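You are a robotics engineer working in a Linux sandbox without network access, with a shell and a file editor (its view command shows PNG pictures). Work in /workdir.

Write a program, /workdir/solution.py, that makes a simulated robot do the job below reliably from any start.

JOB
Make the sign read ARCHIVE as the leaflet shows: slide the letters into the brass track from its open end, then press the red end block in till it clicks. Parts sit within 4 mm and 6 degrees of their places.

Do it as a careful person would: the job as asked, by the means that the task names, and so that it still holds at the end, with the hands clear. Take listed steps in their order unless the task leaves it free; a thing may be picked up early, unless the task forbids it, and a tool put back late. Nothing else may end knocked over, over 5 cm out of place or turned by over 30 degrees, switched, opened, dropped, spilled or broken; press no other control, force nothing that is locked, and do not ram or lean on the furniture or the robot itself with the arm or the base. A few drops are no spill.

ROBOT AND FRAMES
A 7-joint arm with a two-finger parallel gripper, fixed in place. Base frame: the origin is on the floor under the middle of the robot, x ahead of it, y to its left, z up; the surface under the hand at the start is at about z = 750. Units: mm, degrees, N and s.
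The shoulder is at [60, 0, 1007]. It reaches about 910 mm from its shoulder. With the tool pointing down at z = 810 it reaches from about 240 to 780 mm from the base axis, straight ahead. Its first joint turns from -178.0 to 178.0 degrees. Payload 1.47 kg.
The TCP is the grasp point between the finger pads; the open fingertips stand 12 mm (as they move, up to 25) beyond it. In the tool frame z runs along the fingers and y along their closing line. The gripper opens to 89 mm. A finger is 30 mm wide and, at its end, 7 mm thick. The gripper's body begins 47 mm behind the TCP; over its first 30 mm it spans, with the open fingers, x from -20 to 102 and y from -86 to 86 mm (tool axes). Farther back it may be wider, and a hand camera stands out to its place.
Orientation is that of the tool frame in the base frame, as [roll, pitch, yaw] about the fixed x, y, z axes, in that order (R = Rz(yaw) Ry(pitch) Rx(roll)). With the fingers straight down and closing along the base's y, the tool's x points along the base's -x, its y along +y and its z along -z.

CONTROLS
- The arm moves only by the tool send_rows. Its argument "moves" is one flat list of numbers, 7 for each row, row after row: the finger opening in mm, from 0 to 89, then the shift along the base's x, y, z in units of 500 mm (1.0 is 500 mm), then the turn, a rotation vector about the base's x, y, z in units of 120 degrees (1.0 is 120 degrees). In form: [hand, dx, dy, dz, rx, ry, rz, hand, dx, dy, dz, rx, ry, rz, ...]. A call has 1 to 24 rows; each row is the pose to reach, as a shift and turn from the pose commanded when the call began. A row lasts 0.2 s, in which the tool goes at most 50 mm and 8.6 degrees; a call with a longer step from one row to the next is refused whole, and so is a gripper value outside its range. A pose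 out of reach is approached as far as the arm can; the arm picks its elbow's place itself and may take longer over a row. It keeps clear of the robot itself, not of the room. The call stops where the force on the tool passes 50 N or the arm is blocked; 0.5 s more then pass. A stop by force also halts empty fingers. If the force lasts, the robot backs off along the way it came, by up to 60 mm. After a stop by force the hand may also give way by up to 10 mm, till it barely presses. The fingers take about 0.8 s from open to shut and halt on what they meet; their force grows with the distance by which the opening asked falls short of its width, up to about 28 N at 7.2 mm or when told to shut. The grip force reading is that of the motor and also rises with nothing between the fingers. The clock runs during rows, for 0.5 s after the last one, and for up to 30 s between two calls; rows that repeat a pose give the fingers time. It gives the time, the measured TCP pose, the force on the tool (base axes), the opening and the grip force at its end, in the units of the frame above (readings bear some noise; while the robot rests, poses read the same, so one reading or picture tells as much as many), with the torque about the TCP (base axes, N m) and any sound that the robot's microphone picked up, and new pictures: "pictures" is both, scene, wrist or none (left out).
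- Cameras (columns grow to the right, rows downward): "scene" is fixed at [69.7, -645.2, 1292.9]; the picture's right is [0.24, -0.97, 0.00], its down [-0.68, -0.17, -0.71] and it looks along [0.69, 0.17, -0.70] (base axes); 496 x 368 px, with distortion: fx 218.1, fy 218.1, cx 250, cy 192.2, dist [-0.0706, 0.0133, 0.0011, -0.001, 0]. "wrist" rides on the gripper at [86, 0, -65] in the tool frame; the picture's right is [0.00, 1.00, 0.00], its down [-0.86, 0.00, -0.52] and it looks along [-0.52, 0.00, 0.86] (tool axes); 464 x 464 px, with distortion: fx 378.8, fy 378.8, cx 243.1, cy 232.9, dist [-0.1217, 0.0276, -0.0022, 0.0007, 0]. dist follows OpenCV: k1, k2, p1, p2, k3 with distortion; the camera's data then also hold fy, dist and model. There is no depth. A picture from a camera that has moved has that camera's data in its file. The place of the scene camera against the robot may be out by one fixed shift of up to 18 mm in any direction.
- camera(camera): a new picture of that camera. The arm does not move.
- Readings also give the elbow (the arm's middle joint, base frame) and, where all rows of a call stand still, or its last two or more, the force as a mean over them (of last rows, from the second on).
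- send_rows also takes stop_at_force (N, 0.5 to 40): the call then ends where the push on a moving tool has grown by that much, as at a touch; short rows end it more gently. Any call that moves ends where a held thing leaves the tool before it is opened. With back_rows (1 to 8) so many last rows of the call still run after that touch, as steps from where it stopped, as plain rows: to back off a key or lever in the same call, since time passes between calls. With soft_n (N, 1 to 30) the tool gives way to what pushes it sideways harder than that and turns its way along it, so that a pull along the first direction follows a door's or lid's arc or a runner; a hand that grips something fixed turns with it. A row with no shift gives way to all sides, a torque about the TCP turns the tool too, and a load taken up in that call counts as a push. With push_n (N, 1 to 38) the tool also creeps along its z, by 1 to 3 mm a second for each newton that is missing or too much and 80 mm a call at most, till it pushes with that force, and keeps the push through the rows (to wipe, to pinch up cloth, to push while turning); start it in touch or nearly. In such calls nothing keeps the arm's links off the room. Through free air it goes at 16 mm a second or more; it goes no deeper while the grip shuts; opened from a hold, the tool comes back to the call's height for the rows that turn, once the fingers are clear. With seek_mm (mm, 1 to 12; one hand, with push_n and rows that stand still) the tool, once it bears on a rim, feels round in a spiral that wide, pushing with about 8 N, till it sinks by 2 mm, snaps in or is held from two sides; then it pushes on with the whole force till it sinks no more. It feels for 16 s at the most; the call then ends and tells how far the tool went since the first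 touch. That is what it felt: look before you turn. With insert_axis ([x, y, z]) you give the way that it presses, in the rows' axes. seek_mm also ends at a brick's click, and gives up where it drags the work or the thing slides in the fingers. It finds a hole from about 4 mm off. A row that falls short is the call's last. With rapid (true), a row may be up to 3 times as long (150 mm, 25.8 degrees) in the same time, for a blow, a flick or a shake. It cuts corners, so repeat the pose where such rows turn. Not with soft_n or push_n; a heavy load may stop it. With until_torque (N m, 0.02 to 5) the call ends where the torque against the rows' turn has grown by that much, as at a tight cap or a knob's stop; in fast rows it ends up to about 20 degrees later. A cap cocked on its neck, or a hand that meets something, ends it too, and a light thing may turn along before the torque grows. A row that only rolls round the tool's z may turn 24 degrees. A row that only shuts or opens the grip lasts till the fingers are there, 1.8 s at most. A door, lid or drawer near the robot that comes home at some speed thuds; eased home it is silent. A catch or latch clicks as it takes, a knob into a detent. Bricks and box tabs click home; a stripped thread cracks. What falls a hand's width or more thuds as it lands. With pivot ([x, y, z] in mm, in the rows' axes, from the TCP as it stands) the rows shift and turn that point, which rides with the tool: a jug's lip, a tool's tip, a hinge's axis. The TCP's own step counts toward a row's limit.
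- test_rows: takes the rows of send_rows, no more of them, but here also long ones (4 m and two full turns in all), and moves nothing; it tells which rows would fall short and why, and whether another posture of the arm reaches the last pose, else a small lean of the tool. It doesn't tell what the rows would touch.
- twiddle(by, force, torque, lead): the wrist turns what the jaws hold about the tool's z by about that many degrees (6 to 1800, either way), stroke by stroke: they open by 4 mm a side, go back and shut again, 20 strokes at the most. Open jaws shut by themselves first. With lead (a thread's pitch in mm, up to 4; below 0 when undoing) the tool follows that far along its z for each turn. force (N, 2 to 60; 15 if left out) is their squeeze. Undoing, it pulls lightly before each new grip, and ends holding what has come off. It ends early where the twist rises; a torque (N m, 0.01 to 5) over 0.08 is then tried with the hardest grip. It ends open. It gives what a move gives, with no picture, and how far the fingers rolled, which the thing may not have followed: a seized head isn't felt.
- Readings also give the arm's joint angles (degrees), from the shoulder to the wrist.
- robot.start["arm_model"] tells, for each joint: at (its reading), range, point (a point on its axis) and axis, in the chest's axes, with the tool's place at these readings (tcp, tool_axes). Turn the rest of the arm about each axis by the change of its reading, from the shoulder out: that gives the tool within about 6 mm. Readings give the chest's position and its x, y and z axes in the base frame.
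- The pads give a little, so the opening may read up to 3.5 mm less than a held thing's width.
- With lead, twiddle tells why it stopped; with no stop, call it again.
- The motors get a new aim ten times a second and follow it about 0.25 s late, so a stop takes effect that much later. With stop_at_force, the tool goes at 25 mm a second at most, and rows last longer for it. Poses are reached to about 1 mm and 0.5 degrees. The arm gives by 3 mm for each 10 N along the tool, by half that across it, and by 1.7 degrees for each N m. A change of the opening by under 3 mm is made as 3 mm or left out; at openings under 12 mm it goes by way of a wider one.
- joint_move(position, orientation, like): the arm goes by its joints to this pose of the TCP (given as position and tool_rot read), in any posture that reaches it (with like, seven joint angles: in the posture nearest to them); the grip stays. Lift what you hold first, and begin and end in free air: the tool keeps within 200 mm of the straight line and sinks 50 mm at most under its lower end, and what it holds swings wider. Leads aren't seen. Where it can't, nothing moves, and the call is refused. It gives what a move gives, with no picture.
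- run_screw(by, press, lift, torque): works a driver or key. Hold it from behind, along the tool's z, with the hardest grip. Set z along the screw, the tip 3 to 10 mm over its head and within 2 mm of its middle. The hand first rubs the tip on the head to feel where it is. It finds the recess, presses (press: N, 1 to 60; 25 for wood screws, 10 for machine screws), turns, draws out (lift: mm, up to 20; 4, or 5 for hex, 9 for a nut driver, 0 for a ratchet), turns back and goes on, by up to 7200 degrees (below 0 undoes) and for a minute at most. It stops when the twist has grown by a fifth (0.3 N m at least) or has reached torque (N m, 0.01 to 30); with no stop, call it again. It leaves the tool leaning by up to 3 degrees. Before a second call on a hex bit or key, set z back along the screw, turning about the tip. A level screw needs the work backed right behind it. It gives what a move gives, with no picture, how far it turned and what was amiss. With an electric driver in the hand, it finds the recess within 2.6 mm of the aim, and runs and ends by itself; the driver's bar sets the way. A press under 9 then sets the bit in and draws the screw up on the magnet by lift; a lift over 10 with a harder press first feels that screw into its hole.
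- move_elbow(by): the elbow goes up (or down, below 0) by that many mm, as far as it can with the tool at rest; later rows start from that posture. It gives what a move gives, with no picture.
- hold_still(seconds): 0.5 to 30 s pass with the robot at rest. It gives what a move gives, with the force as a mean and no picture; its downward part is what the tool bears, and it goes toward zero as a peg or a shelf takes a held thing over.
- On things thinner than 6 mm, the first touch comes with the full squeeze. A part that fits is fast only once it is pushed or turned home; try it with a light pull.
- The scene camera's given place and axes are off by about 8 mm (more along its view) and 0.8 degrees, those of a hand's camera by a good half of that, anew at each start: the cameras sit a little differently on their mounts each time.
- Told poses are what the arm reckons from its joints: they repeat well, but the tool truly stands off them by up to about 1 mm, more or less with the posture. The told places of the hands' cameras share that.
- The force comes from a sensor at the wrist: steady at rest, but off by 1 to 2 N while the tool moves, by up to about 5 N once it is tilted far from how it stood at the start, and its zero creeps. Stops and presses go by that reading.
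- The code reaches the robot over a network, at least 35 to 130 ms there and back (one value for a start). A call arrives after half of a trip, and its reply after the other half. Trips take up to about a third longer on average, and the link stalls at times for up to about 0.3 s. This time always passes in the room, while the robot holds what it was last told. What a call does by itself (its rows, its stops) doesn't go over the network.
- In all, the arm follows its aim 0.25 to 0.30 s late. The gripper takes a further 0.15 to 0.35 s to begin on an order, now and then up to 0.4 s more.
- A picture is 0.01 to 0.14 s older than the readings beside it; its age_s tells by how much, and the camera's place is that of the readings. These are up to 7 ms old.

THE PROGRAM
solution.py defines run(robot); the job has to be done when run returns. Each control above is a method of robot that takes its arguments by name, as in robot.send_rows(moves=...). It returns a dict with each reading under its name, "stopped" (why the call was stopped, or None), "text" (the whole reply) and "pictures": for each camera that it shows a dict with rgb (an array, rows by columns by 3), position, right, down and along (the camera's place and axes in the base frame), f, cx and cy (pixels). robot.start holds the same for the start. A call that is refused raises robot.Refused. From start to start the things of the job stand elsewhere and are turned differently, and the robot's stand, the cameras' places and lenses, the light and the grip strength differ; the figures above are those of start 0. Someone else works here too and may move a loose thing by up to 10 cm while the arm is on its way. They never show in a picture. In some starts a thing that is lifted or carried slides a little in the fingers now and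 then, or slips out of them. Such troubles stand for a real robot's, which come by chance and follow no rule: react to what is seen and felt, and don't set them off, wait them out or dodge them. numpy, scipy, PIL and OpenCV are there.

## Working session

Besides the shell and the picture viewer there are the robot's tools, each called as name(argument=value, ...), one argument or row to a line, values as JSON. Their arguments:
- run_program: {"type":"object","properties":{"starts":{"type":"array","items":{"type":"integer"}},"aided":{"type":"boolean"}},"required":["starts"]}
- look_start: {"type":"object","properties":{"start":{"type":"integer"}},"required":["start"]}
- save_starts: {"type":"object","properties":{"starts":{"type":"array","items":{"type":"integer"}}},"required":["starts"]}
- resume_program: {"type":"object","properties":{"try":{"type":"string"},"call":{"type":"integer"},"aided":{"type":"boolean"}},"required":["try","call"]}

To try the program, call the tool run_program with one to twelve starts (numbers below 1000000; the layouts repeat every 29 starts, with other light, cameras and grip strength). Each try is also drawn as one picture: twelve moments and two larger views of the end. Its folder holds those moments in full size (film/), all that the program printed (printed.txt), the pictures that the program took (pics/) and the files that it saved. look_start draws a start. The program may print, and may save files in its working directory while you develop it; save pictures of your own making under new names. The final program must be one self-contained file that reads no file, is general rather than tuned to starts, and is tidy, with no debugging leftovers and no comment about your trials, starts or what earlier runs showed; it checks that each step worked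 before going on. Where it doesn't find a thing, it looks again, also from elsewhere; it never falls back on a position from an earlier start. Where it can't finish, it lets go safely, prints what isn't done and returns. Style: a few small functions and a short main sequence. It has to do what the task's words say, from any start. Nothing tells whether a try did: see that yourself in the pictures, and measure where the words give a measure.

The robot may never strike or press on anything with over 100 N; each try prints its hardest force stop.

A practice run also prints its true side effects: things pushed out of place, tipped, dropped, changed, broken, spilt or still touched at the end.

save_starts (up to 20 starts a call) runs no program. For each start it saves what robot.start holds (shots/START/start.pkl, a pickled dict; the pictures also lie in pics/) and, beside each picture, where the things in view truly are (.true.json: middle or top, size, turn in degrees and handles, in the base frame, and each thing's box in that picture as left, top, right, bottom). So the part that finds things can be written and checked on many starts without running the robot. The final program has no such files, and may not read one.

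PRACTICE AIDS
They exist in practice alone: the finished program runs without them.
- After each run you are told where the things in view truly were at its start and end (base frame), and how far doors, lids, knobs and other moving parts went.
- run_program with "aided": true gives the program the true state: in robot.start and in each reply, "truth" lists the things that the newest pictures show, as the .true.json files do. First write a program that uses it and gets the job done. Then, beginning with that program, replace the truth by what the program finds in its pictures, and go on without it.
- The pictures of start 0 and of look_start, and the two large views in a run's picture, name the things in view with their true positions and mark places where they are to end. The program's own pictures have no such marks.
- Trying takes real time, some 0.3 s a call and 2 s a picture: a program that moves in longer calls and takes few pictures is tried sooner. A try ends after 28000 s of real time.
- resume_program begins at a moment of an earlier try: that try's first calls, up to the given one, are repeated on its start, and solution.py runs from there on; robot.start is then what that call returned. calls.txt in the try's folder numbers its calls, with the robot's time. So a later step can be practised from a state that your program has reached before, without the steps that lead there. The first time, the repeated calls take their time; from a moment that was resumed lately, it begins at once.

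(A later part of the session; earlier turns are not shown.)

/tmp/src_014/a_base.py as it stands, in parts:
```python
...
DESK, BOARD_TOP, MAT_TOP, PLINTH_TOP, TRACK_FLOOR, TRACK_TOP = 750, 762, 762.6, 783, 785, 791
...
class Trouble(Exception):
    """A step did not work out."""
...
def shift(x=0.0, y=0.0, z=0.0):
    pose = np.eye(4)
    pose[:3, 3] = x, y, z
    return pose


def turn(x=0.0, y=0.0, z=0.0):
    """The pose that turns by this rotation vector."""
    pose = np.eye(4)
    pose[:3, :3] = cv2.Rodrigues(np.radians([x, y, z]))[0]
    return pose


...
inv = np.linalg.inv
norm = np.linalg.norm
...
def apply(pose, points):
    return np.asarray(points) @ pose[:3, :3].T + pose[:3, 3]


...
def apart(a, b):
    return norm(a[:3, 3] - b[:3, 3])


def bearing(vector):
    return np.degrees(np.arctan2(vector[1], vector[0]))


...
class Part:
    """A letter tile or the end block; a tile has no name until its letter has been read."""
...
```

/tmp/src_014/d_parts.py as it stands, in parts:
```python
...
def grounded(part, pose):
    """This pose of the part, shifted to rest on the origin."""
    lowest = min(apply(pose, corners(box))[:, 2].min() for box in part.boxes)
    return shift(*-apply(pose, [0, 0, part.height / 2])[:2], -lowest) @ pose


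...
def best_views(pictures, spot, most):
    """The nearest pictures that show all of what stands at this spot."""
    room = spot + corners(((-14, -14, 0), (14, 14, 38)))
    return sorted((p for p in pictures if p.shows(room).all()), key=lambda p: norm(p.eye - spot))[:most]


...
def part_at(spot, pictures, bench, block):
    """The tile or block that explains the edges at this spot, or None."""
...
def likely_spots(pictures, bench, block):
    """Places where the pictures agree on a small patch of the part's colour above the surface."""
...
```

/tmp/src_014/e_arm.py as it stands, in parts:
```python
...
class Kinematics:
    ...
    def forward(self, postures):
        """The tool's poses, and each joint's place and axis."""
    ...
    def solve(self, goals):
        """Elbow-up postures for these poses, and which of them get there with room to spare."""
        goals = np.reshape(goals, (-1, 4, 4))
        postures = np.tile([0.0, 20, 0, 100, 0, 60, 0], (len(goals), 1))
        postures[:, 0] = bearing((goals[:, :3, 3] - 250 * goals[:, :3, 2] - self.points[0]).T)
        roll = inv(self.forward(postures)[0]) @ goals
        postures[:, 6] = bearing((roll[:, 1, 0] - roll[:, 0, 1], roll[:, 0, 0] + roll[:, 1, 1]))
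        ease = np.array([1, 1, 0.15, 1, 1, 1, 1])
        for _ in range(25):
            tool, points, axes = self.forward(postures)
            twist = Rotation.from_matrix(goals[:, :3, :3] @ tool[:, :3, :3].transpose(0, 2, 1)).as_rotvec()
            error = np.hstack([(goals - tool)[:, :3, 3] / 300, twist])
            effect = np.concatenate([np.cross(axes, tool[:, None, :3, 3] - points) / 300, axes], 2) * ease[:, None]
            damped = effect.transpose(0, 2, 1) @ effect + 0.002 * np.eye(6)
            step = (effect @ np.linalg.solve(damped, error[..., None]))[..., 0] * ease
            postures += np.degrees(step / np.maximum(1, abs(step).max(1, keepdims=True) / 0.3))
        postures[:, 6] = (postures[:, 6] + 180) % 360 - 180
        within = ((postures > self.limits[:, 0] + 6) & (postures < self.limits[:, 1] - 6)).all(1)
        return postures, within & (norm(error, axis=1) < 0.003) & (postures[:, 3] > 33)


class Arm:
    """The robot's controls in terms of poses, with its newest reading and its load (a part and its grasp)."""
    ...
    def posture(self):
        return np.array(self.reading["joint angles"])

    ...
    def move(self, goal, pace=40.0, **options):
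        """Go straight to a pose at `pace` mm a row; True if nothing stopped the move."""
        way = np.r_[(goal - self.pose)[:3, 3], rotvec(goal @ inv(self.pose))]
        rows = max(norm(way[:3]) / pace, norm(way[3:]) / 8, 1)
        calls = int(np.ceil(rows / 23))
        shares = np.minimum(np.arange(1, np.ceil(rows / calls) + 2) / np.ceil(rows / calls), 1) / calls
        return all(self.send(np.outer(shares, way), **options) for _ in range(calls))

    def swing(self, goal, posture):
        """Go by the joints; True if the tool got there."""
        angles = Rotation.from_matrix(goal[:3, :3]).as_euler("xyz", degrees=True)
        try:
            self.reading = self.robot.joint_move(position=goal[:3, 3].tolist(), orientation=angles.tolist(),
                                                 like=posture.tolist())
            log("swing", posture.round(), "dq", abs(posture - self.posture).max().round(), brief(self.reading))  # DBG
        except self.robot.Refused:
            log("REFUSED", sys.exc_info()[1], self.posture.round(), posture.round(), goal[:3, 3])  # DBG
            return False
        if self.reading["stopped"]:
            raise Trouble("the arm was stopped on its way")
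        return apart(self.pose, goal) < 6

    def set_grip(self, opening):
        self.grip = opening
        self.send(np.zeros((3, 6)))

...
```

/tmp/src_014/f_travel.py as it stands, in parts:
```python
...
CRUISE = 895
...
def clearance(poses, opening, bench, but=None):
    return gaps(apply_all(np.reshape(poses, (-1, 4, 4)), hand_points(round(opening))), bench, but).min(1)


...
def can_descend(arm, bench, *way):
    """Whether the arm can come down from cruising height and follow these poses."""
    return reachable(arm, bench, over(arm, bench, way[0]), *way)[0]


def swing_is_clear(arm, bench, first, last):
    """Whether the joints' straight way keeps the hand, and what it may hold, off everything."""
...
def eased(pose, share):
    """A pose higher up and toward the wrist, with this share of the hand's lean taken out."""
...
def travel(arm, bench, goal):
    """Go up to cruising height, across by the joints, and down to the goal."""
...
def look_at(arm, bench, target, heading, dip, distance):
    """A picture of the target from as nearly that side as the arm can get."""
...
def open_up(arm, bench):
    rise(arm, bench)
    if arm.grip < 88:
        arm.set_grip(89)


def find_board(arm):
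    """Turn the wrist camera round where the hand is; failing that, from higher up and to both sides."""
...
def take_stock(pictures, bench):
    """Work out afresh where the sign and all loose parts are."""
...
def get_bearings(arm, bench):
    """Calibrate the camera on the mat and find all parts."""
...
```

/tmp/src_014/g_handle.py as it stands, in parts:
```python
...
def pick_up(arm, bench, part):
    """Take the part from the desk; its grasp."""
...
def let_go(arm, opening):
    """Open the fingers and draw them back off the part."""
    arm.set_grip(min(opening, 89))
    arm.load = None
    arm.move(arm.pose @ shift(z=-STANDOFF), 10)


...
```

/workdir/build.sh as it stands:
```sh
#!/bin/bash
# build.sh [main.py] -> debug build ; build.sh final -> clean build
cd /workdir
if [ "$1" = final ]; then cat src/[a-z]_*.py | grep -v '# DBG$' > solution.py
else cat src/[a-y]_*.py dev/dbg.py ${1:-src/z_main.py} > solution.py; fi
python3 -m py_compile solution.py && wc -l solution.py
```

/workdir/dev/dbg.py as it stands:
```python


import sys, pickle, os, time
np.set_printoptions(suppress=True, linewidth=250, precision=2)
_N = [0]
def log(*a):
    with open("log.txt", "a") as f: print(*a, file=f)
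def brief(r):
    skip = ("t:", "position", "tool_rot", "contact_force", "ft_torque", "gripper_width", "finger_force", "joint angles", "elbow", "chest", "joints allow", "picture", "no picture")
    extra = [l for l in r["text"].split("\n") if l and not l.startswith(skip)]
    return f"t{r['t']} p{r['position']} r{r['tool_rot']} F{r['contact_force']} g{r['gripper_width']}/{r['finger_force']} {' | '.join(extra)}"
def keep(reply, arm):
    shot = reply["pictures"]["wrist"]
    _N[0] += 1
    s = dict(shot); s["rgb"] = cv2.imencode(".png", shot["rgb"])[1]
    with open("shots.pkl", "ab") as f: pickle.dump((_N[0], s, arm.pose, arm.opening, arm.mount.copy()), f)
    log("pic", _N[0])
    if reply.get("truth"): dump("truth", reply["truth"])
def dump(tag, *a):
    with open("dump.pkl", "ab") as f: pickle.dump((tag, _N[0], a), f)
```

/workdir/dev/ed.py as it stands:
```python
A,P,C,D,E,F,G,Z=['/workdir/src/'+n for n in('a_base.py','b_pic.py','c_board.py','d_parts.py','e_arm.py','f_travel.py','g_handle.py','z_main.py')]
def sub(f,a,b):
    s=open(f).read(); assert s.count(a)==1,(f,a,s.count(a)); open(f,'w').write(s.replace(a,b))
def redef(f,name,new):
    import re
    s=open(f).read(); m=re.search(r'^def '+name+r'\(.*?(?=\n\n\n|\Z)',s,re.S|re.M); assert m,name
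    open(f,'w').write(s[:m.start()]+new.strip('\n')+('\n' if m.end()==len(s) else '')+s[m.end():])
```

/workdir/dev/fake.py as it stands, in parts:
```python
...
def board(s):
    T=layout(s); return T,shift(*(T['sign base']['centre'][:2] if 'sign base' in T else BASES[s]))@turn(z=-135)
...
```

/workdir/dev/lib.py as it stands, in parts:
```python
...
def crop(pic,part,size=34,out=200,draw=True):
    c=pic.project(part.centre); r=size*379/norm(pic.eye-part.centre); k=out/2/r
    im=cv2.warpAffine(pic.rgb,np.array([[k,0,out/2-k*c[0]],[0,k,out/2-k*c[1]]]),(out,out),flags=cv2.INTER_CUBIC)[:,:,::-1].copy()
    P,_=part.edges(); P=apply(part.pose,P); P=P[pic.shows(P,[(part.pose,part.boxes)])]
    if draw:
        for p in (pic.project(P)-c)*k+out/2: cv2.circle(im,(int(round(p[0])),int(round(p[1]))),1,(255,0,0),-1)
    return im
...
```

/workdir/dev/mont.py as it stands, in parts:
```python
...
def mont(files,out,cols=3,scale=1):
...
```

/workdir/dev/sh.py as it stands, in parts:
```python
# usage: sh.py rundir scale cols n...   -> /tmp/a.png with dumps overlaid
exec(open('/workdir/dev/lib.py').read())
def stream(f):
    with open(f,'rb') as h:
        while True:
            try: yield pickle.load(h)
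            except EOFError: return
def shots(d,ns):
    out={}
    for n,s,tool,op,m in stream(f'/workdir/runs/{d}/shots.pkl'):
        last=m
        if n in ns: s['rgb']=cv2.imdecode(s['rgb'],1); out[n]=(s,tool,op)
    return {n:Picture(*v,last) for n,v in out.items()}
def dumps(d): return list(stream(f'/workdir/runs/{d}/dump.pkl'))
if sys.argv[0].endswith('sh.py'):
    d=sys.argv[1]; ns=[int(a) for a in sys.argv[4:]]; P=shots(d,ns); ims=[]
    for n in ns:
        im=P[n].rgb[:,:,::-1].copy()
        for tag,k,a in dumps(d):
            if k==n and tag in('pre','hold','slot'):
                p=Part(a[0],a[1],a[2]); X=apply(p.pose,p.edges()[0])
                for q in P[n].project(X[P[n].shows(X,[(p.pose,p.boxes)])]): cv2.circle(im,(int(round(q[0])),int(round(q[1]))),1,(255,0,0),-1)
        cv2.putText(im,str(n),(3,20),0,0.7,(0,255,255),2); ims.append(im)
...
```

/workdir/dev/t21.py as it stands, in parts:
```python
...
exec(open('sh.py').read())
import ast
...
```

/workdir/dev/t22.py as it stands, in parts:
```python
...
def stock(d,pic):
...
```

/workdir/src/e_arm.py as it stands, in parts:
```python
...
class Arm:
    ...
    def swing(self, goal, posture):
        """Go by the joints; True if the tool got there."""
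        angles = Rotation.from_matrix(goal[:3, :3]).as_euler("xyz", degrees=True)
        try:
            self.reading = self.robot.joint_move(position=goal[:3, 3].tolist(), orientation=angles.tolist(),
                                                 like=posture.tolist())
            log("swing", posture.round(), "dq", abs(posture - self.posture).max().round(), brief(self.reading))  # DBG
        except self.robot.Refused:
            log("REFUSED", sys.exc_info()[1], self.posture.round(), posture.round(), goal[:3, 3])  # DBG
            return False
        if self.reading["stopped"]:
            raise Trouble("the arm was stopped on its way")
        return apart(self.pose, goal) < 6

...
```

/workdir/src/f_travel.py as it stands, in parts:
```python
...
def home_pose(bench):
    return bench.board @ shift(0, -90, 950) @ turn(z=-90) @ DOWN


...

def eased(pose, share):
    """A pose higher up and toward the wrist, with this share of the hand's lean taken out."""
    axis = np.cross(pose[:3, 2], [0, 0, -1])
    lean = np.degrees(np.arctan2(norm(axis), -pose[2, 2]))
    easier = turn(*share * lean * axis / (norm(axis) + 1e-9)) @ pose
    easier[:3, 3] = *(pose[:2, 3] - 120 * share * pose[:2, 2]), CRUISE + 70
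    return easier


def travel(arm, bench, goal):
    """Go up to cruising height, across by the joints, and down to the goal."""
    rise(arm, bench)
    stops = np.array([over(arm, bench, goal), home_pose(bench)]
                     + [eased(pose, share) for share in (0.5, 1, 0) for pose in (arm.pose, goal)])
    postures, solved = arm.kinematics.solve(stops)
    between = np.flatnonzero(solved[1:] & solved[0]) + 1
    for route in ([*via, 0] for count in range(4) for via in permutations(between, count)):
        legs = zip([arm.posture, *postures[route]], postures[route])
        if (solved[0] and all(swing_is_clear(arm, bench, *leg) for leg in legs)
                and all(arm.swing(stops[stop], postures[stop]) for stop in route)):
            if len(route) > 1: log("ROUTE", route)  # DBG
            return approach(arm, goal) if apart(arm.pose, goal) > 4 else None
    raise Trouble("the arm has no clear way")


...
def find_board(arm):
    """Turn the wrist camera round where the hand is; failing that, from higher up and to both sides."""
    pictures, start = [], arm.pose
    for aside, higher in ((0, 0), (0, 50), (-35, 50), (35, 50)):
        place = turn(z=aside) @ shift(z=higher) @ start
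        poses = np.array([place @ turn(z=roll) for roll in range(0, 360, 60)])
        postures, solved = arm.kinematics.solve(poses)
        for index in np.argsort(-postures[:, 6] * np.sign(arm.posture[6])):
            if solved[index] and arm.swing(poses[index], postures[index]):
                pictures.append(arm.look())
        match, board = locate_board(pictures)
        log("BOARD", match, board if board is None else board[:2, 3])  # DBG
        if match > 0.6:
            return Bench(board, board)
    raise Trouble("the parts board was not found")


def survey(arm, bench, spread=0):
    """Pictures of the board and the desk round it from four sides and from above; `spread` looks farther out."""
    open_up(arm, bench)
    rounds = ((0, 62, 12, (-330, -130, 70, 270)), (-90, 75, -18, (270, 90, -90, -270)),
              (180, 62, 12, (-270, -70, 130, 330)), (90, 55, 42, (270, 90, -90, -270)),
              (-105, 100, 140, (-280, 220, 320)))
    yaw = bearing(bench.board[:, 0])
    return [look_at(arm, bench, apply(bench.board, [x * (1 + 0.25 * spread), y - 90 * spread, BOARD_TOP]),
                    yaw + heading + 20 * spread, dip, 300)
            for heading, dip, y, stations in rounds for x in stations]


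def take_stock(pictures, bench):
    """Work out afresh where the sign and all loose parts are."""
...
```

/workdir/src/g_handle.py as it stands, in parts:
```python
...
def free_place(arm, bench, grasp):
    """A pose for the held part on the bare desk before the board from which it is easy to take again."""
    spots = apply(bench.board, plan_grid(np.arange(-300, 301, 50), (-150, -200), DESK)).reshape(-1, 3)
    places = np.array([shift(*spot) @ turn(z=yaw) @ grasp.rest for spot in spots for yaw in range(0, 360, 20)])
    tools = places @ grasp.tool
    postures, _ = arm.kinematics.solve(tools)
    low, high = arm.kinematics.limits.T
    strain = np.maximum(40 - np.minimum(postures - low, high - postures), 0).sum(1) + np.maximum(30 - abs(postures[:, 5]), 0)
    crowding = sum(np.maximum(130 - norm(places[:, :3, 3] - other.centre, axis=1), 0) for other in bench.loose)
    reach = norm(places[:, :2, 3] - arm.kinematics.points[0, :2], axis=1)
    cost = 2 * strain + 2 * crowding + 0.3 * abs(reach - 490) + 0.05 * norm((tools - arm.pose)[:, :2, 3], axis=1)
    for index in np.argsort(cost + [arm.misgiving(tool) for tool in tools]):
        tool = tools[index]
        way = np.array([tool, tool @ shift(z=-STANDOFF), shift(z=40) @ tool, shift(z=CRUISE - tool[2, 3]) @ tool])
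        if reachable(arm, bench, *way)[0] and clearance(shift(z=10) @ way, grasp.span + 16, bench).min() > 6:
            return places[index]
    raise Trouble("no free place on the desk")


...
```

```bash
cd /workdir
python3 - <<'E'
exec(open('/workdir/dev/ed.py').read())
redef(F,'survey','''
def survey(arm, bench, spread=0):
    """Pictures of the board and the desk round it from all sides; `spread` shifts and turns the views."""
    open_up(arm, bench)
    rounds = ((0, 62, 12, (-330, -130, 70, 270)), (0, 62, -200, (270, 70, -130, -330)),
              (-90, 75, -18, (-270, -90, 90, 270)), (-105, 100, 140, (320, 220, -280)),
              (180, 62, 12, (-270, -70, 130, 330)), (180, 62, -200, (330, 130, -70, -270)),
              (90, 55, 42, (-270, -90, 90, 270)))
    yaw = bearing(bench.board[:, 0])
    return [look_at(arm, bench, apply(bench.board, [x * (1 + 0.25 * spread), y - 40 * spread, BOARD_TOP]),
                    yaw + heading + 20 * spread, dip, 300)
            for heading, dip, y, stations in rounds for x in stations]
''')
sub(F,'bench.board @ shift(0, -90, 950)','bench.board @ shift(0, -90, CRUISE + 10)')
sub(F,'def eased(pose, share):','def eased(pose, share, higher):')
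sub(F,'120 * share * pose[:2, 2]), CRUISE + 70','120 * share * pose[:2, 2]), CRUISE + higher')
sub(F,'''                     + [eased(pose, share) for share in (0.5, 1, 0) for pose in (arm.pose, goal)])''','''                     + [eased(pose, *how) for how in ((0.5, 10), (1, 10), (0.5, 70), (0, 70)) for pose in (arm.pose, goal)])''')
sub(E,'raise Trouble("the arm was stopped on its way")','''raise Trouble(f"the arm stopped ({self.reading['stopped']})")''')
sub(G,'(-150, -200), DESK)','(-105, -150, -195), DESK)')
sub(G,'''    cost = 2 * strain + 2 * crowding + 0.3 * abs(reach - 490) + 0.05 * norm((tools - arm.pose)[:, :2, 3], axis=1)
''','''    brink = -apply(inv(bench.board), places[:, :3, 3])[:, 1]
    cost = 2 * (strain + crowding) + 0.6 * brink + 0.3 * abs(reach - 490) + 0.05 * norm((tools - arm.pose)[:, :2, 3], axis=1)
''')
E
cat > dev/x5.py <<'E'

def run(robot):
    arm = Arm(robot); bench = find_board(arm); get_bearings(arm, bench)
    rng = np.random.default_rng(int(abs(arm.mount[0, 3]) * 1000))
    spots = [(-70, 33, 783), (40, -34, 783), (-190, -60, 762), (190, -60, 762), (20, 14, 791), (90, 0, 791), (118, 20, 783), (-20, 140, 775), (277, -10, 762), (-118, -10, 783), (-277, 30, 762), (-60, -45, 783)]
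    spots = [spots[i] for i in rng.permutation(len(spots))]
    for part in [p for p in bench.loose if p.name not in ("N", "F")]:
        try:
            grasp = pick_up(arm, bench, part); x, y, z = spots.pop()
            for _ in range(200):
                pose = bench.board @ shift(x + rng.uniform(-4, 4), y + rng.uniform(-4, 4), z + rng.uniform(5, 20)) @ grounded(part, turn(z=rng.uniform(0, 360)) @ turn(x=rng.uniform(-25, 25), y=rng.uniform(-20, 20)) @ part.pose)
                tool = pose @ grasp.tool
                if clearance(tool, 70, bench)[0] > 10 and can_descend(arm, bench, tool): break
            travel(arm, bench, tool); let_go(arm, 60)
        except Trouble as t: print(t); arm.load = None
    take_stock(survey(arm, bench), bench)
E
./build.sh dev/x5.py
```

```text
1429 solution.py
```

run_program(
  starts=[5,16,19,21],
  aided=true,
)

```text
start 5: the program ran to its end; ended at 394 s after 231 calls; force stops 0; side effects: none; picture: runs/015_start5/film.png
truly, at the start (base frame, mm): letter a tile middle [446.0, -544.0, 782.0], turned -14.0 degrees; letter r tile middle [231.0, -660.0, 782.0], turned 125.0 degrees; letter c tile middle [320.0, -386.0, 770.0], turned 90.0 degrees; letter h tile middle [207.0, -593.0, 782.0], turned -115.0 degrees; letter i tile middle [400.0, -525.0, 782.0], turned -66.0 degrees; letter v tile middle [360.0, -346.0, 770.0], turned 70.0 degrees; letter e tile middle [641.0, -385.0, 782.0], turned 93.0 degrees; end block middle [266.0, -735.0, 770.0], turned 38.0 degrees; sign base middle [363.0, -476.0, 785.0], turned -135.0 degrees; letter n tile middle [509.0, -467.0, 782.0], turned -135.0 degrees; sign parts board middle [400.0, -513.0, 764.0], turned -135.0 degrees
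truly, at the end (base frame, mm): letter h tile middle [104.0, -686.0, 764.0], turned -22.0 degrees; end block middle [140.0, -564.0, 762.0], turned 36.0 degrees; letter f tile middle [336.0, -640.0, 782.0], turned -135.0 degrees; sign base middle [363.0, -476.0, 785.0], turned -135.0 degrees; sign parts board middle [400.0, -513.0, 764.0], turned -135.0 degrees; white-clipped folder middle [178.0, -948.0, 763.0], turned -143.0 degrees; white-clipped folder cover middle [164.0, -952.0, 766.0], turned to -0.0 degrees (shut 0.0, open 182.0); manila folder cover middle [145.0, -952.0, 759.0], turned to -0.0 degrees (shut 0.0, open 182.0); navy folder middle [139.0, -966.0, 752.0], turned -142.0 degrees; navy folder cover middle [127.0, -972.0, 754.0], turned to -0.0 degrees (shut 0.0, open 182.0)
truly, parts that move: white-clipped folder cover turns from 0 (shut) to 182 (open) degrees: -0 at the start, -0 to -0 on the way, -0 at the end; manila folder cover turns from 0 (shut) to 182 (open) degrees: -0 at the start, -0 to -0 on the way, -0 at the end; navy folder cover turns from 0 (shut) to 182 (open) degrees: -0 at the start, -0 to -0 on the way, -0 at the end
the part is not where it was
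the hand met something on its way

start 16: the program ran to its end; ended at 417 s after 232 calls; force stops 0; side effects: none; picture: runs/015_start16/film.png
truly, at the start (base frame, mm): letter a tile middle [489.0, -461.0, 782.0], turned -55.0 degrees; letter r tile middle [146.0, -624.0, 770.0], turned -179.0 degrees; letter c tile middle [456.0, -251.0, 782.0], turned 105.0 degrees; letter h tile middle [245.0, -597.0, 782.0], turned -15.0 degrees; letter i tile middle [423.0, -427.0, 782.0], turned 79.0 degrees; letter v tile middle [489.0, -165.0, 770.0], turned 38.0 degrees; letter e tile middle [605.0, -346.0, 782.0], turned -111.0 degrees; end block middle [282.0, -563.0, 770.0], turned -43.0 degrees; sign base middle [363.0, -405.0, 785.0], turned -135.0 degrees; sign parts board middle [400.0, -442.0, 764.0], turned -135.0 degrees; letter n tile middle [509.0, -396.0, 782.0], turned -135.0 degrees; letter f tile middle [336.0, -569.0, 782.0], turned -135.0 degrees
truly, at the end (base frame, mm): letter a tile middle [579.0, -155.0, 764.0], turned -83.0 degrees; letter r tile middle [259.0, -369.0, 770.0], turned -45.0 degrees; letter c tile middle [374.0, -228.0, 758.0], turned -144.0 degrees; letter h tile middle [110.0, -594.0, 764.0], turned 167.0 degrees; letter i tile middle [302.0, -315.0, 758.0], turned -75.0 degrees; letter v tile middle [481.0, -402.0, 772.0], turned -88.0 degrees; letter e tile middle [245.0, -508.0, 770.0], turned -90.0 degrees; end block middle [365.0, -529.0, 774.0], turned -141.0 degrees; letter f tile middle [336.0, -569.0, 782.0], turned -135.0 degrees; sign base middle [363.0, -405.0, 785.0], turned -135.0 degrees; sign parts board middle [400.0, -442.0, 764.0], turned -135.0 degrees; white-clipped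 folder middle [177.0, -877.0, 763.0], turned -143.0 degrees; white-clipped folder cover middle [164.0, -881.0, 766.0], turned to -0.0 degrees (shut 0.0, open 182.0); navy folder middle [139.0, -896.0, 752.0], turned -142.0 degrees; navy folder cover middle [127.0, -902.0, 754.0], turned to -0.0 degrees (shut 0.0, open 182.0); sign leaflet middle [558.0, -617.0, 883.0], turned -137.0 degrees
truly, parts that move: white-clipped folder cover turns from 0 (shut) to 182 (open) degrees: -0 at the start, -0 to -0 on the way, -0 at the end; manila folder cover turns from 0 (shut) to 182 (open) degrees: -0 at the start, -0 to -0 on the way, -0 at the end; navy folder cover turns from 0 (shut) to 182 (open) degrees: -0 at the start, -0 to -0 on the way, -0 at the end
the hand met something on its way
the arm stopped (the held thing left the tool; the commanded pose is now the measured one)

start 19: the program ran to its end; ended at 756 s after 543 calls; force stops 0; side effects: none; picture: runs/015_start19/film.png
truly, at the start (base frame, mm): letter a tile middle [504.0, -474.0, 782.0], turned -179.0 degrees; letter r tile middle [206.0, -564.0, 782.0], turned -161.0 degrees; letter c tile middle [550.0, -260.0, 782.0], turned -149.0 degrees; letter h tile middle [266.0, -546.0, 782.0], turned 55.0 degrees; letter i tile middle [422.0, -514.0, 782.0], turned -3.0 degrees; letter v tile middle [349.0, -375.0, 770.0], turned -104.0 degrees; letter e tile middle [612.0, -423.0, 782.0], turned -95.0 degrees; end block middle [320.0, -597.0, 770.0], turned 139.0 degrees
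truly, at the end (base frame, mm): letter a tile middle [417.0, -304.0, 758.0], turned 150.0 degrees; letter r tile middle [208.0, -563.0, 782.0], turned -161.0 degrees; letter c tile middle [479.0, -322.0, 776.0], turned -135.0 degrees; letter h tile middle [458.0, -248.0, 758.0], turned 67.0 degrees; letter i tile middle [278.0, -586.0, 770.0], turned -75.0 degrees; letter v tile middle [314.0, -487.0, 792.0], turned 45.0 degrees; letter e tile middle [160.0, -657.0, 762.0], turned -120.0 degrees; end block middle [509.0, -447.0, 770.0], turned -38.0 degrees; letter f tile middle [371.0, -605.0, 782.0], turned -135.0 degrees; sign base middle [398.0, -440.0, 785.0], turned -135.0 degrees; sign parts board middle [435.0, -477.0, 764.0], turned -135.0 degrees; white-clipped folder middle [213.0, -912.0, 763.0], turned -143.0 degrees; white-clipped folder cover middle [199.0, -917.0, 766.0], turned to -0.0 degrees (shut 0.0, open 182.0); navy folder middle [175.0, -931.0, 752.0], turned -142.0 degrees; navy folder cover middle [162.0, -937.0, 754.0], turned to -0.0 degrees (shut 0.0, open 182.0); sign leaflet middle [597.0, -646.0, 883.0], turned -136.0 degrees
truly, parts that move: white-clipped folder cover turns from 0 (shut) to 182 (open) degrees: -0 at the start, -0 to -0 on the way, -0 at the end; manila folder cover turns from 0 (shut) to 182 (open) degrees: -0 at the start, -0 to -0 on the way, -0 at the end; navy folder cover turns from 0 (shut) to 182 (open) degrees: -0 at the start, -0 to -0 on the way, -0 at the end
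the arm has no clear way
the hand met something on its way

start 21: the program ran to its end; ended at 419 s after 245 calls; force stops 0; side effects: none; picture: runs/015_start21/film.png
truly, at the start (base frame, mm): letter a tile middle [440.0, -544.0, 782.0], turned -33.0 degrees; letter r tile middle [234.0, -619.0, 782.0], turned 75.0 degrees; letter c tile middle [423.0, -295.0, 770.0], turned -172.0 degrees; letter h tile middle [139.0, -634.0, 782.0], turned -71.0 degrees; letter i tile middle [374.0, -547.0, 782.0], turned 114.0 degrees; letter v tile middle [330.0, -402.0, 770.0], turned 72.0 degrees; letter e tile middle [506.0, -390.0, 782.0], turned -154.0 degrees; end block middle [295.0, -667.0, 770.0], turned 74.0 degrees
truly, at the end (base frame, mm): letter a tile middle [616.0, -278.0, 764.0], turned -146.0 degrees; letter r tile middle [477.0, -554.0, 782.0], turned 163.0 degrees; letter c tile middle [409.0, -254.0, 758.0], turned 79.0 degrees; letter h tile middle [500.0, -451.0, 776.0], turned 129.0 degrees; letter i tile middle [209.0, -433.0, 758.0], turned -60.0 degrees; letter v tile middle [506.0, -345.0, 770.0], turned 129.0 degrees; letter e tile middle [161.0, -523.0, 762.0], turned 137.0 degrees; end block middle [168.0, -633.0, 774.0], turned -8.0 degrees; letter f tile middle [336.0, -640.0, 782.0], turned -135.0 degrees; sign base middle [363.0, -476.0, 785.0], turned -135.0 degrees; sign parts board middle [400.0, -513.0, 764.0], turned -135.0 degrees; white-clipped folder middle [178.0, -948.0, 763.0], turned -143.0 degrees; white-clipped folder cover middle [164.0, -952.0, 766.0], turned to -0.0 degrees (shut 0.0, open 182.0); manila folder cover middle [145.0, -952.0, 759.0], turned to -0.0 degrees (shut 0.0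, open 182.0); navy folder middle [139.0, -966.0, 752.0], turned -142.0 degrees; navy folder cover middle [127.0, -972.0, 754.0], turned to -0.0 degrees (shut 0.0, open 182.0)
truly, parts that move: white-clipped folder cover turns from 0 (shut) to 182 (open) degrees: -0 at the start, -0 to -0 on the way, -0 at the end; manila folder cover turns from 0 (shut) to 182 (open) degrees: -0 at the start, -0 to -0 on the way, -0 at the end; navy folder cover turns from 0 (shut) to 182 (open) degrees: -0 at the start, -0 to -0 on the way, -0 at the end
```

```bash
cd /workdir; ./build.sh >/dev/null; cd dev; python3 t21.py 015; for s in 5 16 19; do echo == $s; grep -n "^GRASP\|^PRE\|stopped" ../runs/015_start$s/log.txt | awk '/GRASP/{g=$0} /PRE/{p=$0; split($0,a,/[][ ]+/); if(a[3]+a[2]+a[4]<1.2) print g "\n" p} /stopped/{print g "\n" p "\n" $0}' | cut -c1-230|uniq | head -12; done; grep -c ^REFUSED ../runs/015*/log.txt
```

```text
start16 pic 67 A [-330.  -25.  764.] tilt 90 yaw 52.0 A err 1
start16 pic 67 R [  47. -100.  770.] tilt 180 yaw 90.0 R err 1
start16 pic 67 C [-134. -118.  758.] tilt 95 yaw 351.0 C err 1
start16 pic 67 H [312. -46. 764.] tilt 90 yaw 302.0 H err 2
start16 pic 67 I [ -21. -107.  758.] tilt 95 yaw 60.0 None err 1
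start16 pic 67 V [-86.  81. 772.] tilt 88 yaw 47.0 V err 1
start16 pic 67 E [155. -11. 770.] tilt 95 yaw 45.0 None err 1
start16 pic 67 end block [ 85.  88. 774.] tilt 0 yaw 354.0 end block err 1
start16 pic 67 N [-113.  101.  782.] tilt 0 yaw 15.0 N err 1
start19 pic 67 A [-109.  -83.  758.] tilt 95 yaw 285.0 None err 1
start19 pic 67 R [222. -48. 782.] tilt 0 yaw 334.0 R err 1
start19 pic 67 C [-140.  -27.  776.] tilt 87 yaw 0.0 C err 1
start19 pic 67 H [-178.  -94.  758.] tilt 95 yaw 202.0 H err 1
start19 pic 67 I [189.  18. 770.] tilt 95 yaw 60.0 None err 1
start19 pic 67 V [ 93. -27. 792.] tilt 116 yaw 180.0 V err 2
start19 pic 67 E [322. -16. 762.] tilt 90 yaw 15.0 None err 1
start19 pic 67 end block [-73.  83. 770.] tilt 102 yaw 97.0 end block err 0
start21 pic 71 A [-319.   39.  764.] tilt 90 yaw 349.0 None err 1
start21 pic 71 R [-26. 136. 782.] tilt 0 yaw 298.0 R err 1
start21 pic 71 C [-190. -125.  758.] tilt 95 yaw 214.0 C err 0
start21 pic 71 H [-115.   79.  776.] tilt 90 yaw 264.0 H err 0
start21 pic 71 I [  78. -139.  758.] tilt 95 yaw 75.0 I err 1
start21 pic 71 V [-194.    8.  770.] tilt 95 yaw 264.0 None err 1
start21 pic 71 E [ 176. -109.  762.] tilt 90 yaw 272.0 E err 1
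start21 pic 71 end block [249. -27. 774.] tilt 0 yaw 127.0 end block err 2
start21 pic 71 N [-111.   98.  782.] tilt 0 yaw 357.0 MISSED
start5 pic 71 A [ -7.  86. 782.] tilt 0 yaw 126.0 A err 0
start5 pic 71 R [ 48.  48. 785.] tilt 132 yaw 76.0 MISSED
start5 pic 71 C [-91.  78. 775.] tilt 90 yaw 93.0 C err 1
start5 pic 71 H [332. -35. 764.] tilt 90 yaw 113.0 H err 1
start5 pic 71 V [-49. 111. 770.] tilt 95 yaw 154.0 V err 1
start5 pic 71 E [-312.   24.  758.] tilt 95 yaw 96.0 E err 0
start5 pic 71 end block [220. -96. 762.] tilt 0 yaw 171.0 end block err 1
start5 pic 71 N [-110.   99.  782.] tilt 0 yaw 7.0 N err 1
== 5
167:GRASP A 29 span 12 open 34 tool in part [ 0.  1.  0.  0.  0. -1. -0.  0. 43.] lean [0. 0. 0.]
174:PRE [0.08 0.15 0.1 ] -18 [-0.95  1.7  -0.01] [ 0.01  0.01 -0.05]
175:GRASP I 29 span 12 open 34 tool in part [ 0. -1.  0.  0.  0. -1. -0.  0. 43.] lean [0. 0. 0.]
182:PRE [0.8  0.69 0.68] 39 [ 0.11  0.04 -0.05] [0.08 0.09 0.03]
183:send [  0.7   0.6 -50.3   0.    0.1   0.1] 12 {'stop_at_force': 5} t254.8 p[400.4, -525.5, 826.3] r[-179.6, -0.1, -66.1] F[0.0, -0.4, 0.6] g34.0/0.0 stopped in row 8: the force on the tool changed by as much as was asked; the 
== 16
140:GRASP C 29 span 12 open 34 tool in part [ 0.  1.  0.  0.  0. -1. -0.  0. 43.] lean [0. 0. 0.]
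147:PRE [0.85 0.76 0.65] 50 [-0.1  -0.09 -0.02] [-0.05 -0.05  0.43]
154:send [ -0.3  -0.3 -50.2  -0.1  -0.    0.1] 12 {'stop_at_force': 6} t216.4 p[446.5, -322.3, 851.3] r[162.7, 2.5, -134.4] F[-0.4, 0.4, 0.8] g12.0/22.6 stopped in row 12: the force on the tool changed by as much as was asked; the
174:GRASP end block 197 span 32 open 54 tool in part [-1.    0.    0.   -0.   -1.   -0.    0.   24.71 15.  ] lean [12. 66. 24.]
181:PRE [0.72 0.73 0.73] 48 [-0.59  0.29 -0.2 ] [ 0.04  0.01 -0.32]
187:swing [-71.   8.   1. 125.  38.  40. 149.] dq 58.0 t274.2 p[294.7, -544.6, 901.0] r[172.9, 12.5, -169.8] F[0.8, -0.8, 1.2] g22.5/0.0 heard: thud | stopped: the held thing left the tool; the commanded pose is now the measured o
== 19
430:GRASP C 29 span 12 open 34 tool in part [ 0.  1.  0.  0.  0. -1. -0.  0. 43.] lean [1. 0. 0.]
436:PRE [0.84 0.66 0.77] 53 [-0.24 -0.47 -0.2 ] [-0.34  0.04 -0.38]
443:send [  0.3  -0.3 -57.2  -0.1   0.2  -0. ] 13 {'stop_at_force': 6} t531.2 p[480.3, -343.1, 847.6] r[164.6, 18.9, 28.6] F[0.1, 0.6, 0.8] g12.0/23.4 stopped in row 12: the force on the tool changed by as much as was asked; the c
../runs/015_start16/log.txt:0
../runs/015_start19/log.txt:86
../runs/015_start21/log.txt:0
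../runs/015_start5/log.txt:0
```

```bash
cd /workdir; f=runs/015_start19/log.txt; n=$(grep -n ^REFUSED $f | head -1 | cut -d: -f1); sed -n "$((n-5)),$((n+12))p" $f | cut -c1-220; grep ^REFUSED $f | cut -c1-60 | sort | uniq -c | sort -rn | head -4; grep -h ^REFUSED runs/01[0-4]*/log.txt | cut -c1-200
```

```text
send [ -0.5  -0.8 -50.3  -0.1  -0.1  -0.2] 12 {'stop_at_force': 5} t139.4 p[206.9, -563.2, 804.9] r[-179.8, 0.5, 18.8] F[0.5, -0.4, -0.2] g34.0/0.0 
send [0. 0. 0. 0. 0. 0.] 3 {} t141.2 p[206.3, -563.4, 804.9] r[-179.8, 0.5, 18.8] F[0.5, -0.2, -0.2] g12.0/23.8 mean force: [0.52, -0.29, -0.14]
send [ 0.1 -0.  20.   0.  -0.   0. ] 5 {} t142.8 p[206.2, -563.8, 824.9] r[-179.8, 0.5, 18.8] F[0.1, -0.1, -0.2] g12.0/23.6 
send [ 1.   0.7 42.5 -0.  -0.   0.4] 5 {} t144.4 p[207.3, -563.3, 868.0] r[180.0, 0.5, 19.3] F[0.3, -0.1, -0.3] g12.0/24.1 
send [ 0.  0. 27. -0. -0. -0.] 3 {} t145.7 p[207.4, -563.4, 894.5] r[180.0, 0.5, 19.3] F[0.1, -0.4, -0.1] g12.0/23.6 
REFUSED it found no way there; nothing moved [-75.  25.  -1.  96.  -0.  59. -94.] [-59.  57.   1.  45.  24.  85. 169.] [ 499.22 -522.26  895.  ]
swing [-54.   3.   0. 124.  -0.  53.  -9.] dq 2.0 t148.2 p[335.4, -376.1, 904.6] r[-179.8, 0.1, -45.0] F[0.2, -0.3, -0.3] g12.0/24.3 
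REFUSED it found no way there; nothing moved [-53.   4.  -1. 124.   0.  53.  -9.] [-59.  57.   1.  45.  24.  85. 169.] [ 499.22 -522.26  895.  ]
swing [-75.  25.  -1.  95.   0.  61. -95.] dq 0.0 t150.8 p[207.5, -564.1, 904.3] r[180.0, 0.6, 19.1] F[0.2, 0.0, -0.4] g12.0/23.9 
REFUSED it found no way there; nothing moved [-74.  25.  -1.  95.  -0.  61. -94.] [-59.  57.   1.  45.  24.  85. 169.] [ 499.22 -522.26  895.  ]
swing [-75.  25.  -1.  95.   0.  61. -95.] dq 0.0 t151.6 p[208.5, -563.5, 905.9] r[-180.0, 0.1, 19.1] F[0.0, 0.0, -0.4] g12.0/24.1 
REFUSED it found no way there; nothing moved [-75.  25.  -1.  94.   0.  61. -94.] [-59.  57.   1.  45.  24.  85. 169.] [ 499.22 -522.26  895.  ]
swing [-75.  22.  -0.  88.  -0.  69. -95.] dq 1.0 t152.7 p[208.0, -563.1, 965.2] r[-180.0, 0.1, 19.1] F[-0.1, -0.3, 0.3] g12.0/23.8 
REFUSED it found no way there; nothing moved [-74.  22.  -1.  88.   0.  70. -95.] [-59.  57.   1.  45.  24.  85. 169.] [ 499.22 -522.26  895.  ]
swing [-75.  22.  -0.  88.  -0.  69. -94.] dq 1.0 t153.5 p[207.1, -563.6, 965.3] r[180.0, 0.6, 19.1] F[0.2, 0.2, -0.4] g12.0/24.1 
REFUSED it found no way there; nothing moved [-74.  22.  -1.  89.  -0.  69. -94.] [-59.  57.   1.  45.  24.  85. 169.] [ 499.22 -522.26  895.  ]
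swing [-54.   3.   0. 124.  -0.  53.  -9.] dq 1.0 t156.1 p[335.6, -375.9, 905.3] r[179.8, 0.0, -44.7] F[0.2, -0.2, -0.5] g12.0/23.9 
swing [-75.  25.  -1.  95.   0.  61. -95.] dq 3.0 t158.6 p[207.6, -563.3, 904.9] r[179.9, 0.4, 19.3] F[0.3, -0.4, -0.2] g12.0/24.4 
     17 REFUSED it found no way there; nothing moved [-74.  22.  -2.
      7 REFUSED it found no way there; nothing moved [-52.   3.  -2.
      6 REFUSED it found no way there; nothing moved [-74.  25.  -2.
      6 REFUSED it found no way there; nothing moved [-74.  22.  -1.
REFUSED it found no way there; nothing moved
REFUSED it found no way there; nothing moved
REFUSED it found no way there; nothing moved
REFUSED it found no way there; nothing moved
REFUSED it found no way there; nothing moved [-82.   5. -14. 124.  19.  51.  83.] [-110.   47.    1.   75.   39.  112. -144.] [  61.84 -486.85  895.  ]
REFUSED it found no way there; nothing moved [-94.  19.  -4. 104.  13.  65.  46.] [-116.   42.    0.   85.   49.  101. -139.] [  23.14 -514.27  895.  ]
REFUSED it found no way there; nothing moved [ -38.  -12.    1.  153.  -38.   14. -128.] [-55.  33.  -1.  96. -45.  94. 140.] [ 169.88 -475.58  895.  ]
REFUSED it found no way there; nothing moved [ -37.   -6.   -1.  152.   81.   59. -140.] [-67.  20.   0. 106.  30.  70.  54.] [ 348.95 -418.48  895.  ]
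REFUSED it found no way there; nothing moved [-80.  -2. -12. 136.   8.  37. 146.] [-110.   47.    1.   75.   39.  112. -144.] [  60.7 -486.1  895. ]
REFUSED it found no way there; nothing moved [-76.   2. -17. 128.  15.  46. 107.] [-114.   34.    0.   98.   49.   96. -142.] [  57.89 -479.42  895.  ]
REFUSED it found no way there; nothing moved [-103.    8.   -5.  120.   14.   51.   88.] [-122.   50.    0.   71.   45.  108. -138.] [ -46.34 -515.26  895.  ]
REFUSED it found no way there; nothing moved [-82.  -1. -17. 134.  36.  43.  84.] [-117.   45.    0.   81.   50.  104. -139.] [  19.76 -516.12  895.  ]
```

```bash
cd /workdir; python3 - <<'E'
import glob,re,numpy as np
R=[]
for f in glob.glob('runs/01[3-5]*/log.txt'):
    for l in open(f):
        m=re.match(r'swing \[(.*?)\] dq ([\d.]+)',l)
        if m and 'stopped' not in l: R.append([*map(float,m[1].split()),float(m[2])])
R=np.array(R); np.set_printoptions(suppress=True); print(len(R)); print(R[np.argsort(-abs(R[:,6]))[:8]]); print(R[np.argsort(-R[:,7])[:10]]); print(np.percentile(R[:,7],[50,90,99]))
E
```

```text
2262
[[ -56.   -2.    0.  123.    1.   55.  169.    6.]
 [ -90.   -6.    0.  134.   -2.   45. -169.    1.]
 [ -56.    0.    0.  121.    1.   55.  169.    5.]
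 [ -35.   10.    0.  102.   -1.   64. -169.    1.]
 [ -56.   -2.    0.  123.    1.   55.  169.    6.]
 [ -56.   -2.    0.  123.    1.   55.  169.    6.]
 [ -56.   -2.    0.  123.    1.   55.  169.    6.]
 [ -84.   49.    0.   57.    0.   74. -168.    1.]]
[[ -66.    0.    0.  121.    1.   55.  162.   28.]
 [ -94.    2.   -0.  128.    9.   48.  105.   22.]
 [  -1.    2.   -0.  117.    3.   61.  -80.   20.]
 [ -27.    2.    0.  121.    1.   42.   -2.   19.]
 [ -93.   -1.   -0.  132.    8.   46.  119.   18.]
 [ -40.   -2.    0.  124.   -2.   55. -158.   17.]
 [ -94.    1.   -0.  129.    9.   47.  110.   16.]
 [ -66.   -1.    0.  124.    7.   43.  -22.   15.]
 [ -28.    1.    0.  120.   -1.   55. -162.   15.]
 [ -61.   -1.   -0.  121.   -3.   59.   55.   15.]]
[ 2.    5.   12.39]
```

```bash
cd /workdir; python3 - <<'E'
exec(open('/workdir/dev/ed.py').read())
s=open(E).read(); i=s.index('    def swing('); j=s.index('    def set_grip(')
open(E,'w').write(s[:i]+'''    def swing(self, goal, posture):
        """Go by the joints, or along the same way by rows where the robot refuses that."""
        angles = Rotation.from_matrix(goal[:3, :3]).as_euler("xyz", degrees=True)
        try:
            self.reading = self.robot.joint_move(position=goal[:3, 3].tolist(), orientation=angles.tolist(),
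                                                 like=posture.tolist())
        except self.robot.Refused:
            log("REFUSED", self.posture.round(), posture.round(), goal[:3, 3])  # DBG
            postures = np.linspace(self.posture, posture, 2 + int(abs(posture - self.posture).max() / 30))
            for pose in self.kinematics.forward(postures[1:])[0]:
                if not self.move(pose):
                    break
        log("swing", posture.round(), "dq", abs(posture - self.posture).max().round(), brief(self.reading))  # DBG
        if self.reading["stopped"] or apart(self.pose, goal) > 6:
            raise Trouble(self.reading["stopped"] or "the arm fell short")

'''+s[j:])
sub(E,'''        within = ((postures > self.limits[:, 0] + 6) & (postures < self.limits[:, 1] - 6)).all(1)
''','''        spare = np.minimum(postures - self.limits[:, 0], self.limits[:, 1] - postures)
        within = (spare > 6).all(1) & (spare[:, 6] > 6 + 0.3 * abs(postures[:, 4]))
''')
sub(F,'''        if (solved[0] and all(swing_is_clear(arm, bench, *leg) for leg in legs)
                and all(arm.swing(stops[stop], postures[stop]) for stop in route)):
            if len(route) > 1: log("ROUTE", route)  # DBG
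''','''        if solved[0] and all(swing_is_clear(arm, bench, *leg) for leg in legs):
            if len(route) > 1: log("ROUTE", *route)  # DBG
            for stop in route:
                arm.swing(stops[stop], postures[stop])
''')
sub(F,'''            if solved[index] and arm.swing(poses[index], postures[index]):
''','''            if solved[index]:
                arm.swing(poses[index], postures[index])
''')
E
cd dev; cat > t24.py <<'E'
import sys; sys.argv=['x']
exec(open('t22.py').read())
ims=[]
for d,pic,c,blk in (('015_start5',71,(48,48,762),0),('015_start21',71,(-111,98,762),0),('014_start35',225,(-110,97,762),0),('014_start42',54,(316,39,750),0),('015_start19',67,(93,-27,783),0)):
    pics,b=stock(d,pic); w=apply(b.board,c); sp=likely_spots(pics,b,bool(blk)); ds=norm((sp-w)[:,:2],axis=1)
    print(d,c,'views',len(best_views(pics,w,30)),'nearest',ds.argmin(),ds.min().round())
    VERB[0]=1; t=time.time(); p=part_at(sp[ds.argmin()],pics,b,bool(blk)); VERB[0]=0; print(round(time.time()-t,1),bool(p))
    for v in best_views(pics,w,6): ims.append(crop(v,p or Part(shift(*w),30),40,170,bool(p)))
mont(ims,'/tmp/a.png',6)
E
python3 t24.py
```

```text
015_start5 (48, 48, 762) views 6 nearest 5 7.0
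cand [ 48.  46. 791.] None 15.6 up [ 0.08  0.99 -0.1 ] fit [0.28 0.31 0.32] 5 6 pale 0.82 
0.4 False
015_start21 (-111, 98, 762) views 6 nearest 9 3.0
cand [-110.   98.  782.] None 30.7 up [-0.   -0.01  1.  ] fit [0.5  0.32 0.53] 142 6 pale 0.98 [(0.25, 'V'), (0.37, 'N')]
0.3 False
014_start35 (-110, 97, 762) views 6 nearest 6 2.0
cand [-108.   97.  782.] None 26.2 up [ 0.01 -0.01  1.  ] fit [0.73 0.28 0.49] 166 6 pale 0.90 [(0.51, 'H'), (0.6, 'N')]
0.3 False
014_start42 (316, 39, 750) views 6 nearest 0 4.0
cand [318.  39. 760.] None 29.8 up [ 0.08  0.99 -0.09] fit [0.31 0.27 0.64] 95 6 pale 1.00 [(0.45, 'N'), (0.57, 'H')]
0.3 False
015_start19 (93, -27, 783) views 4 nearest 2 3.0
cand [ 92. -26. 790.] V 30 up [ 0.01 -0.96 -0.27] fit [0.59 0.49 0.59] 110 4 pale 0.92 [(0.22, 'H'), (0.71, 'V')]
0.4 True
```

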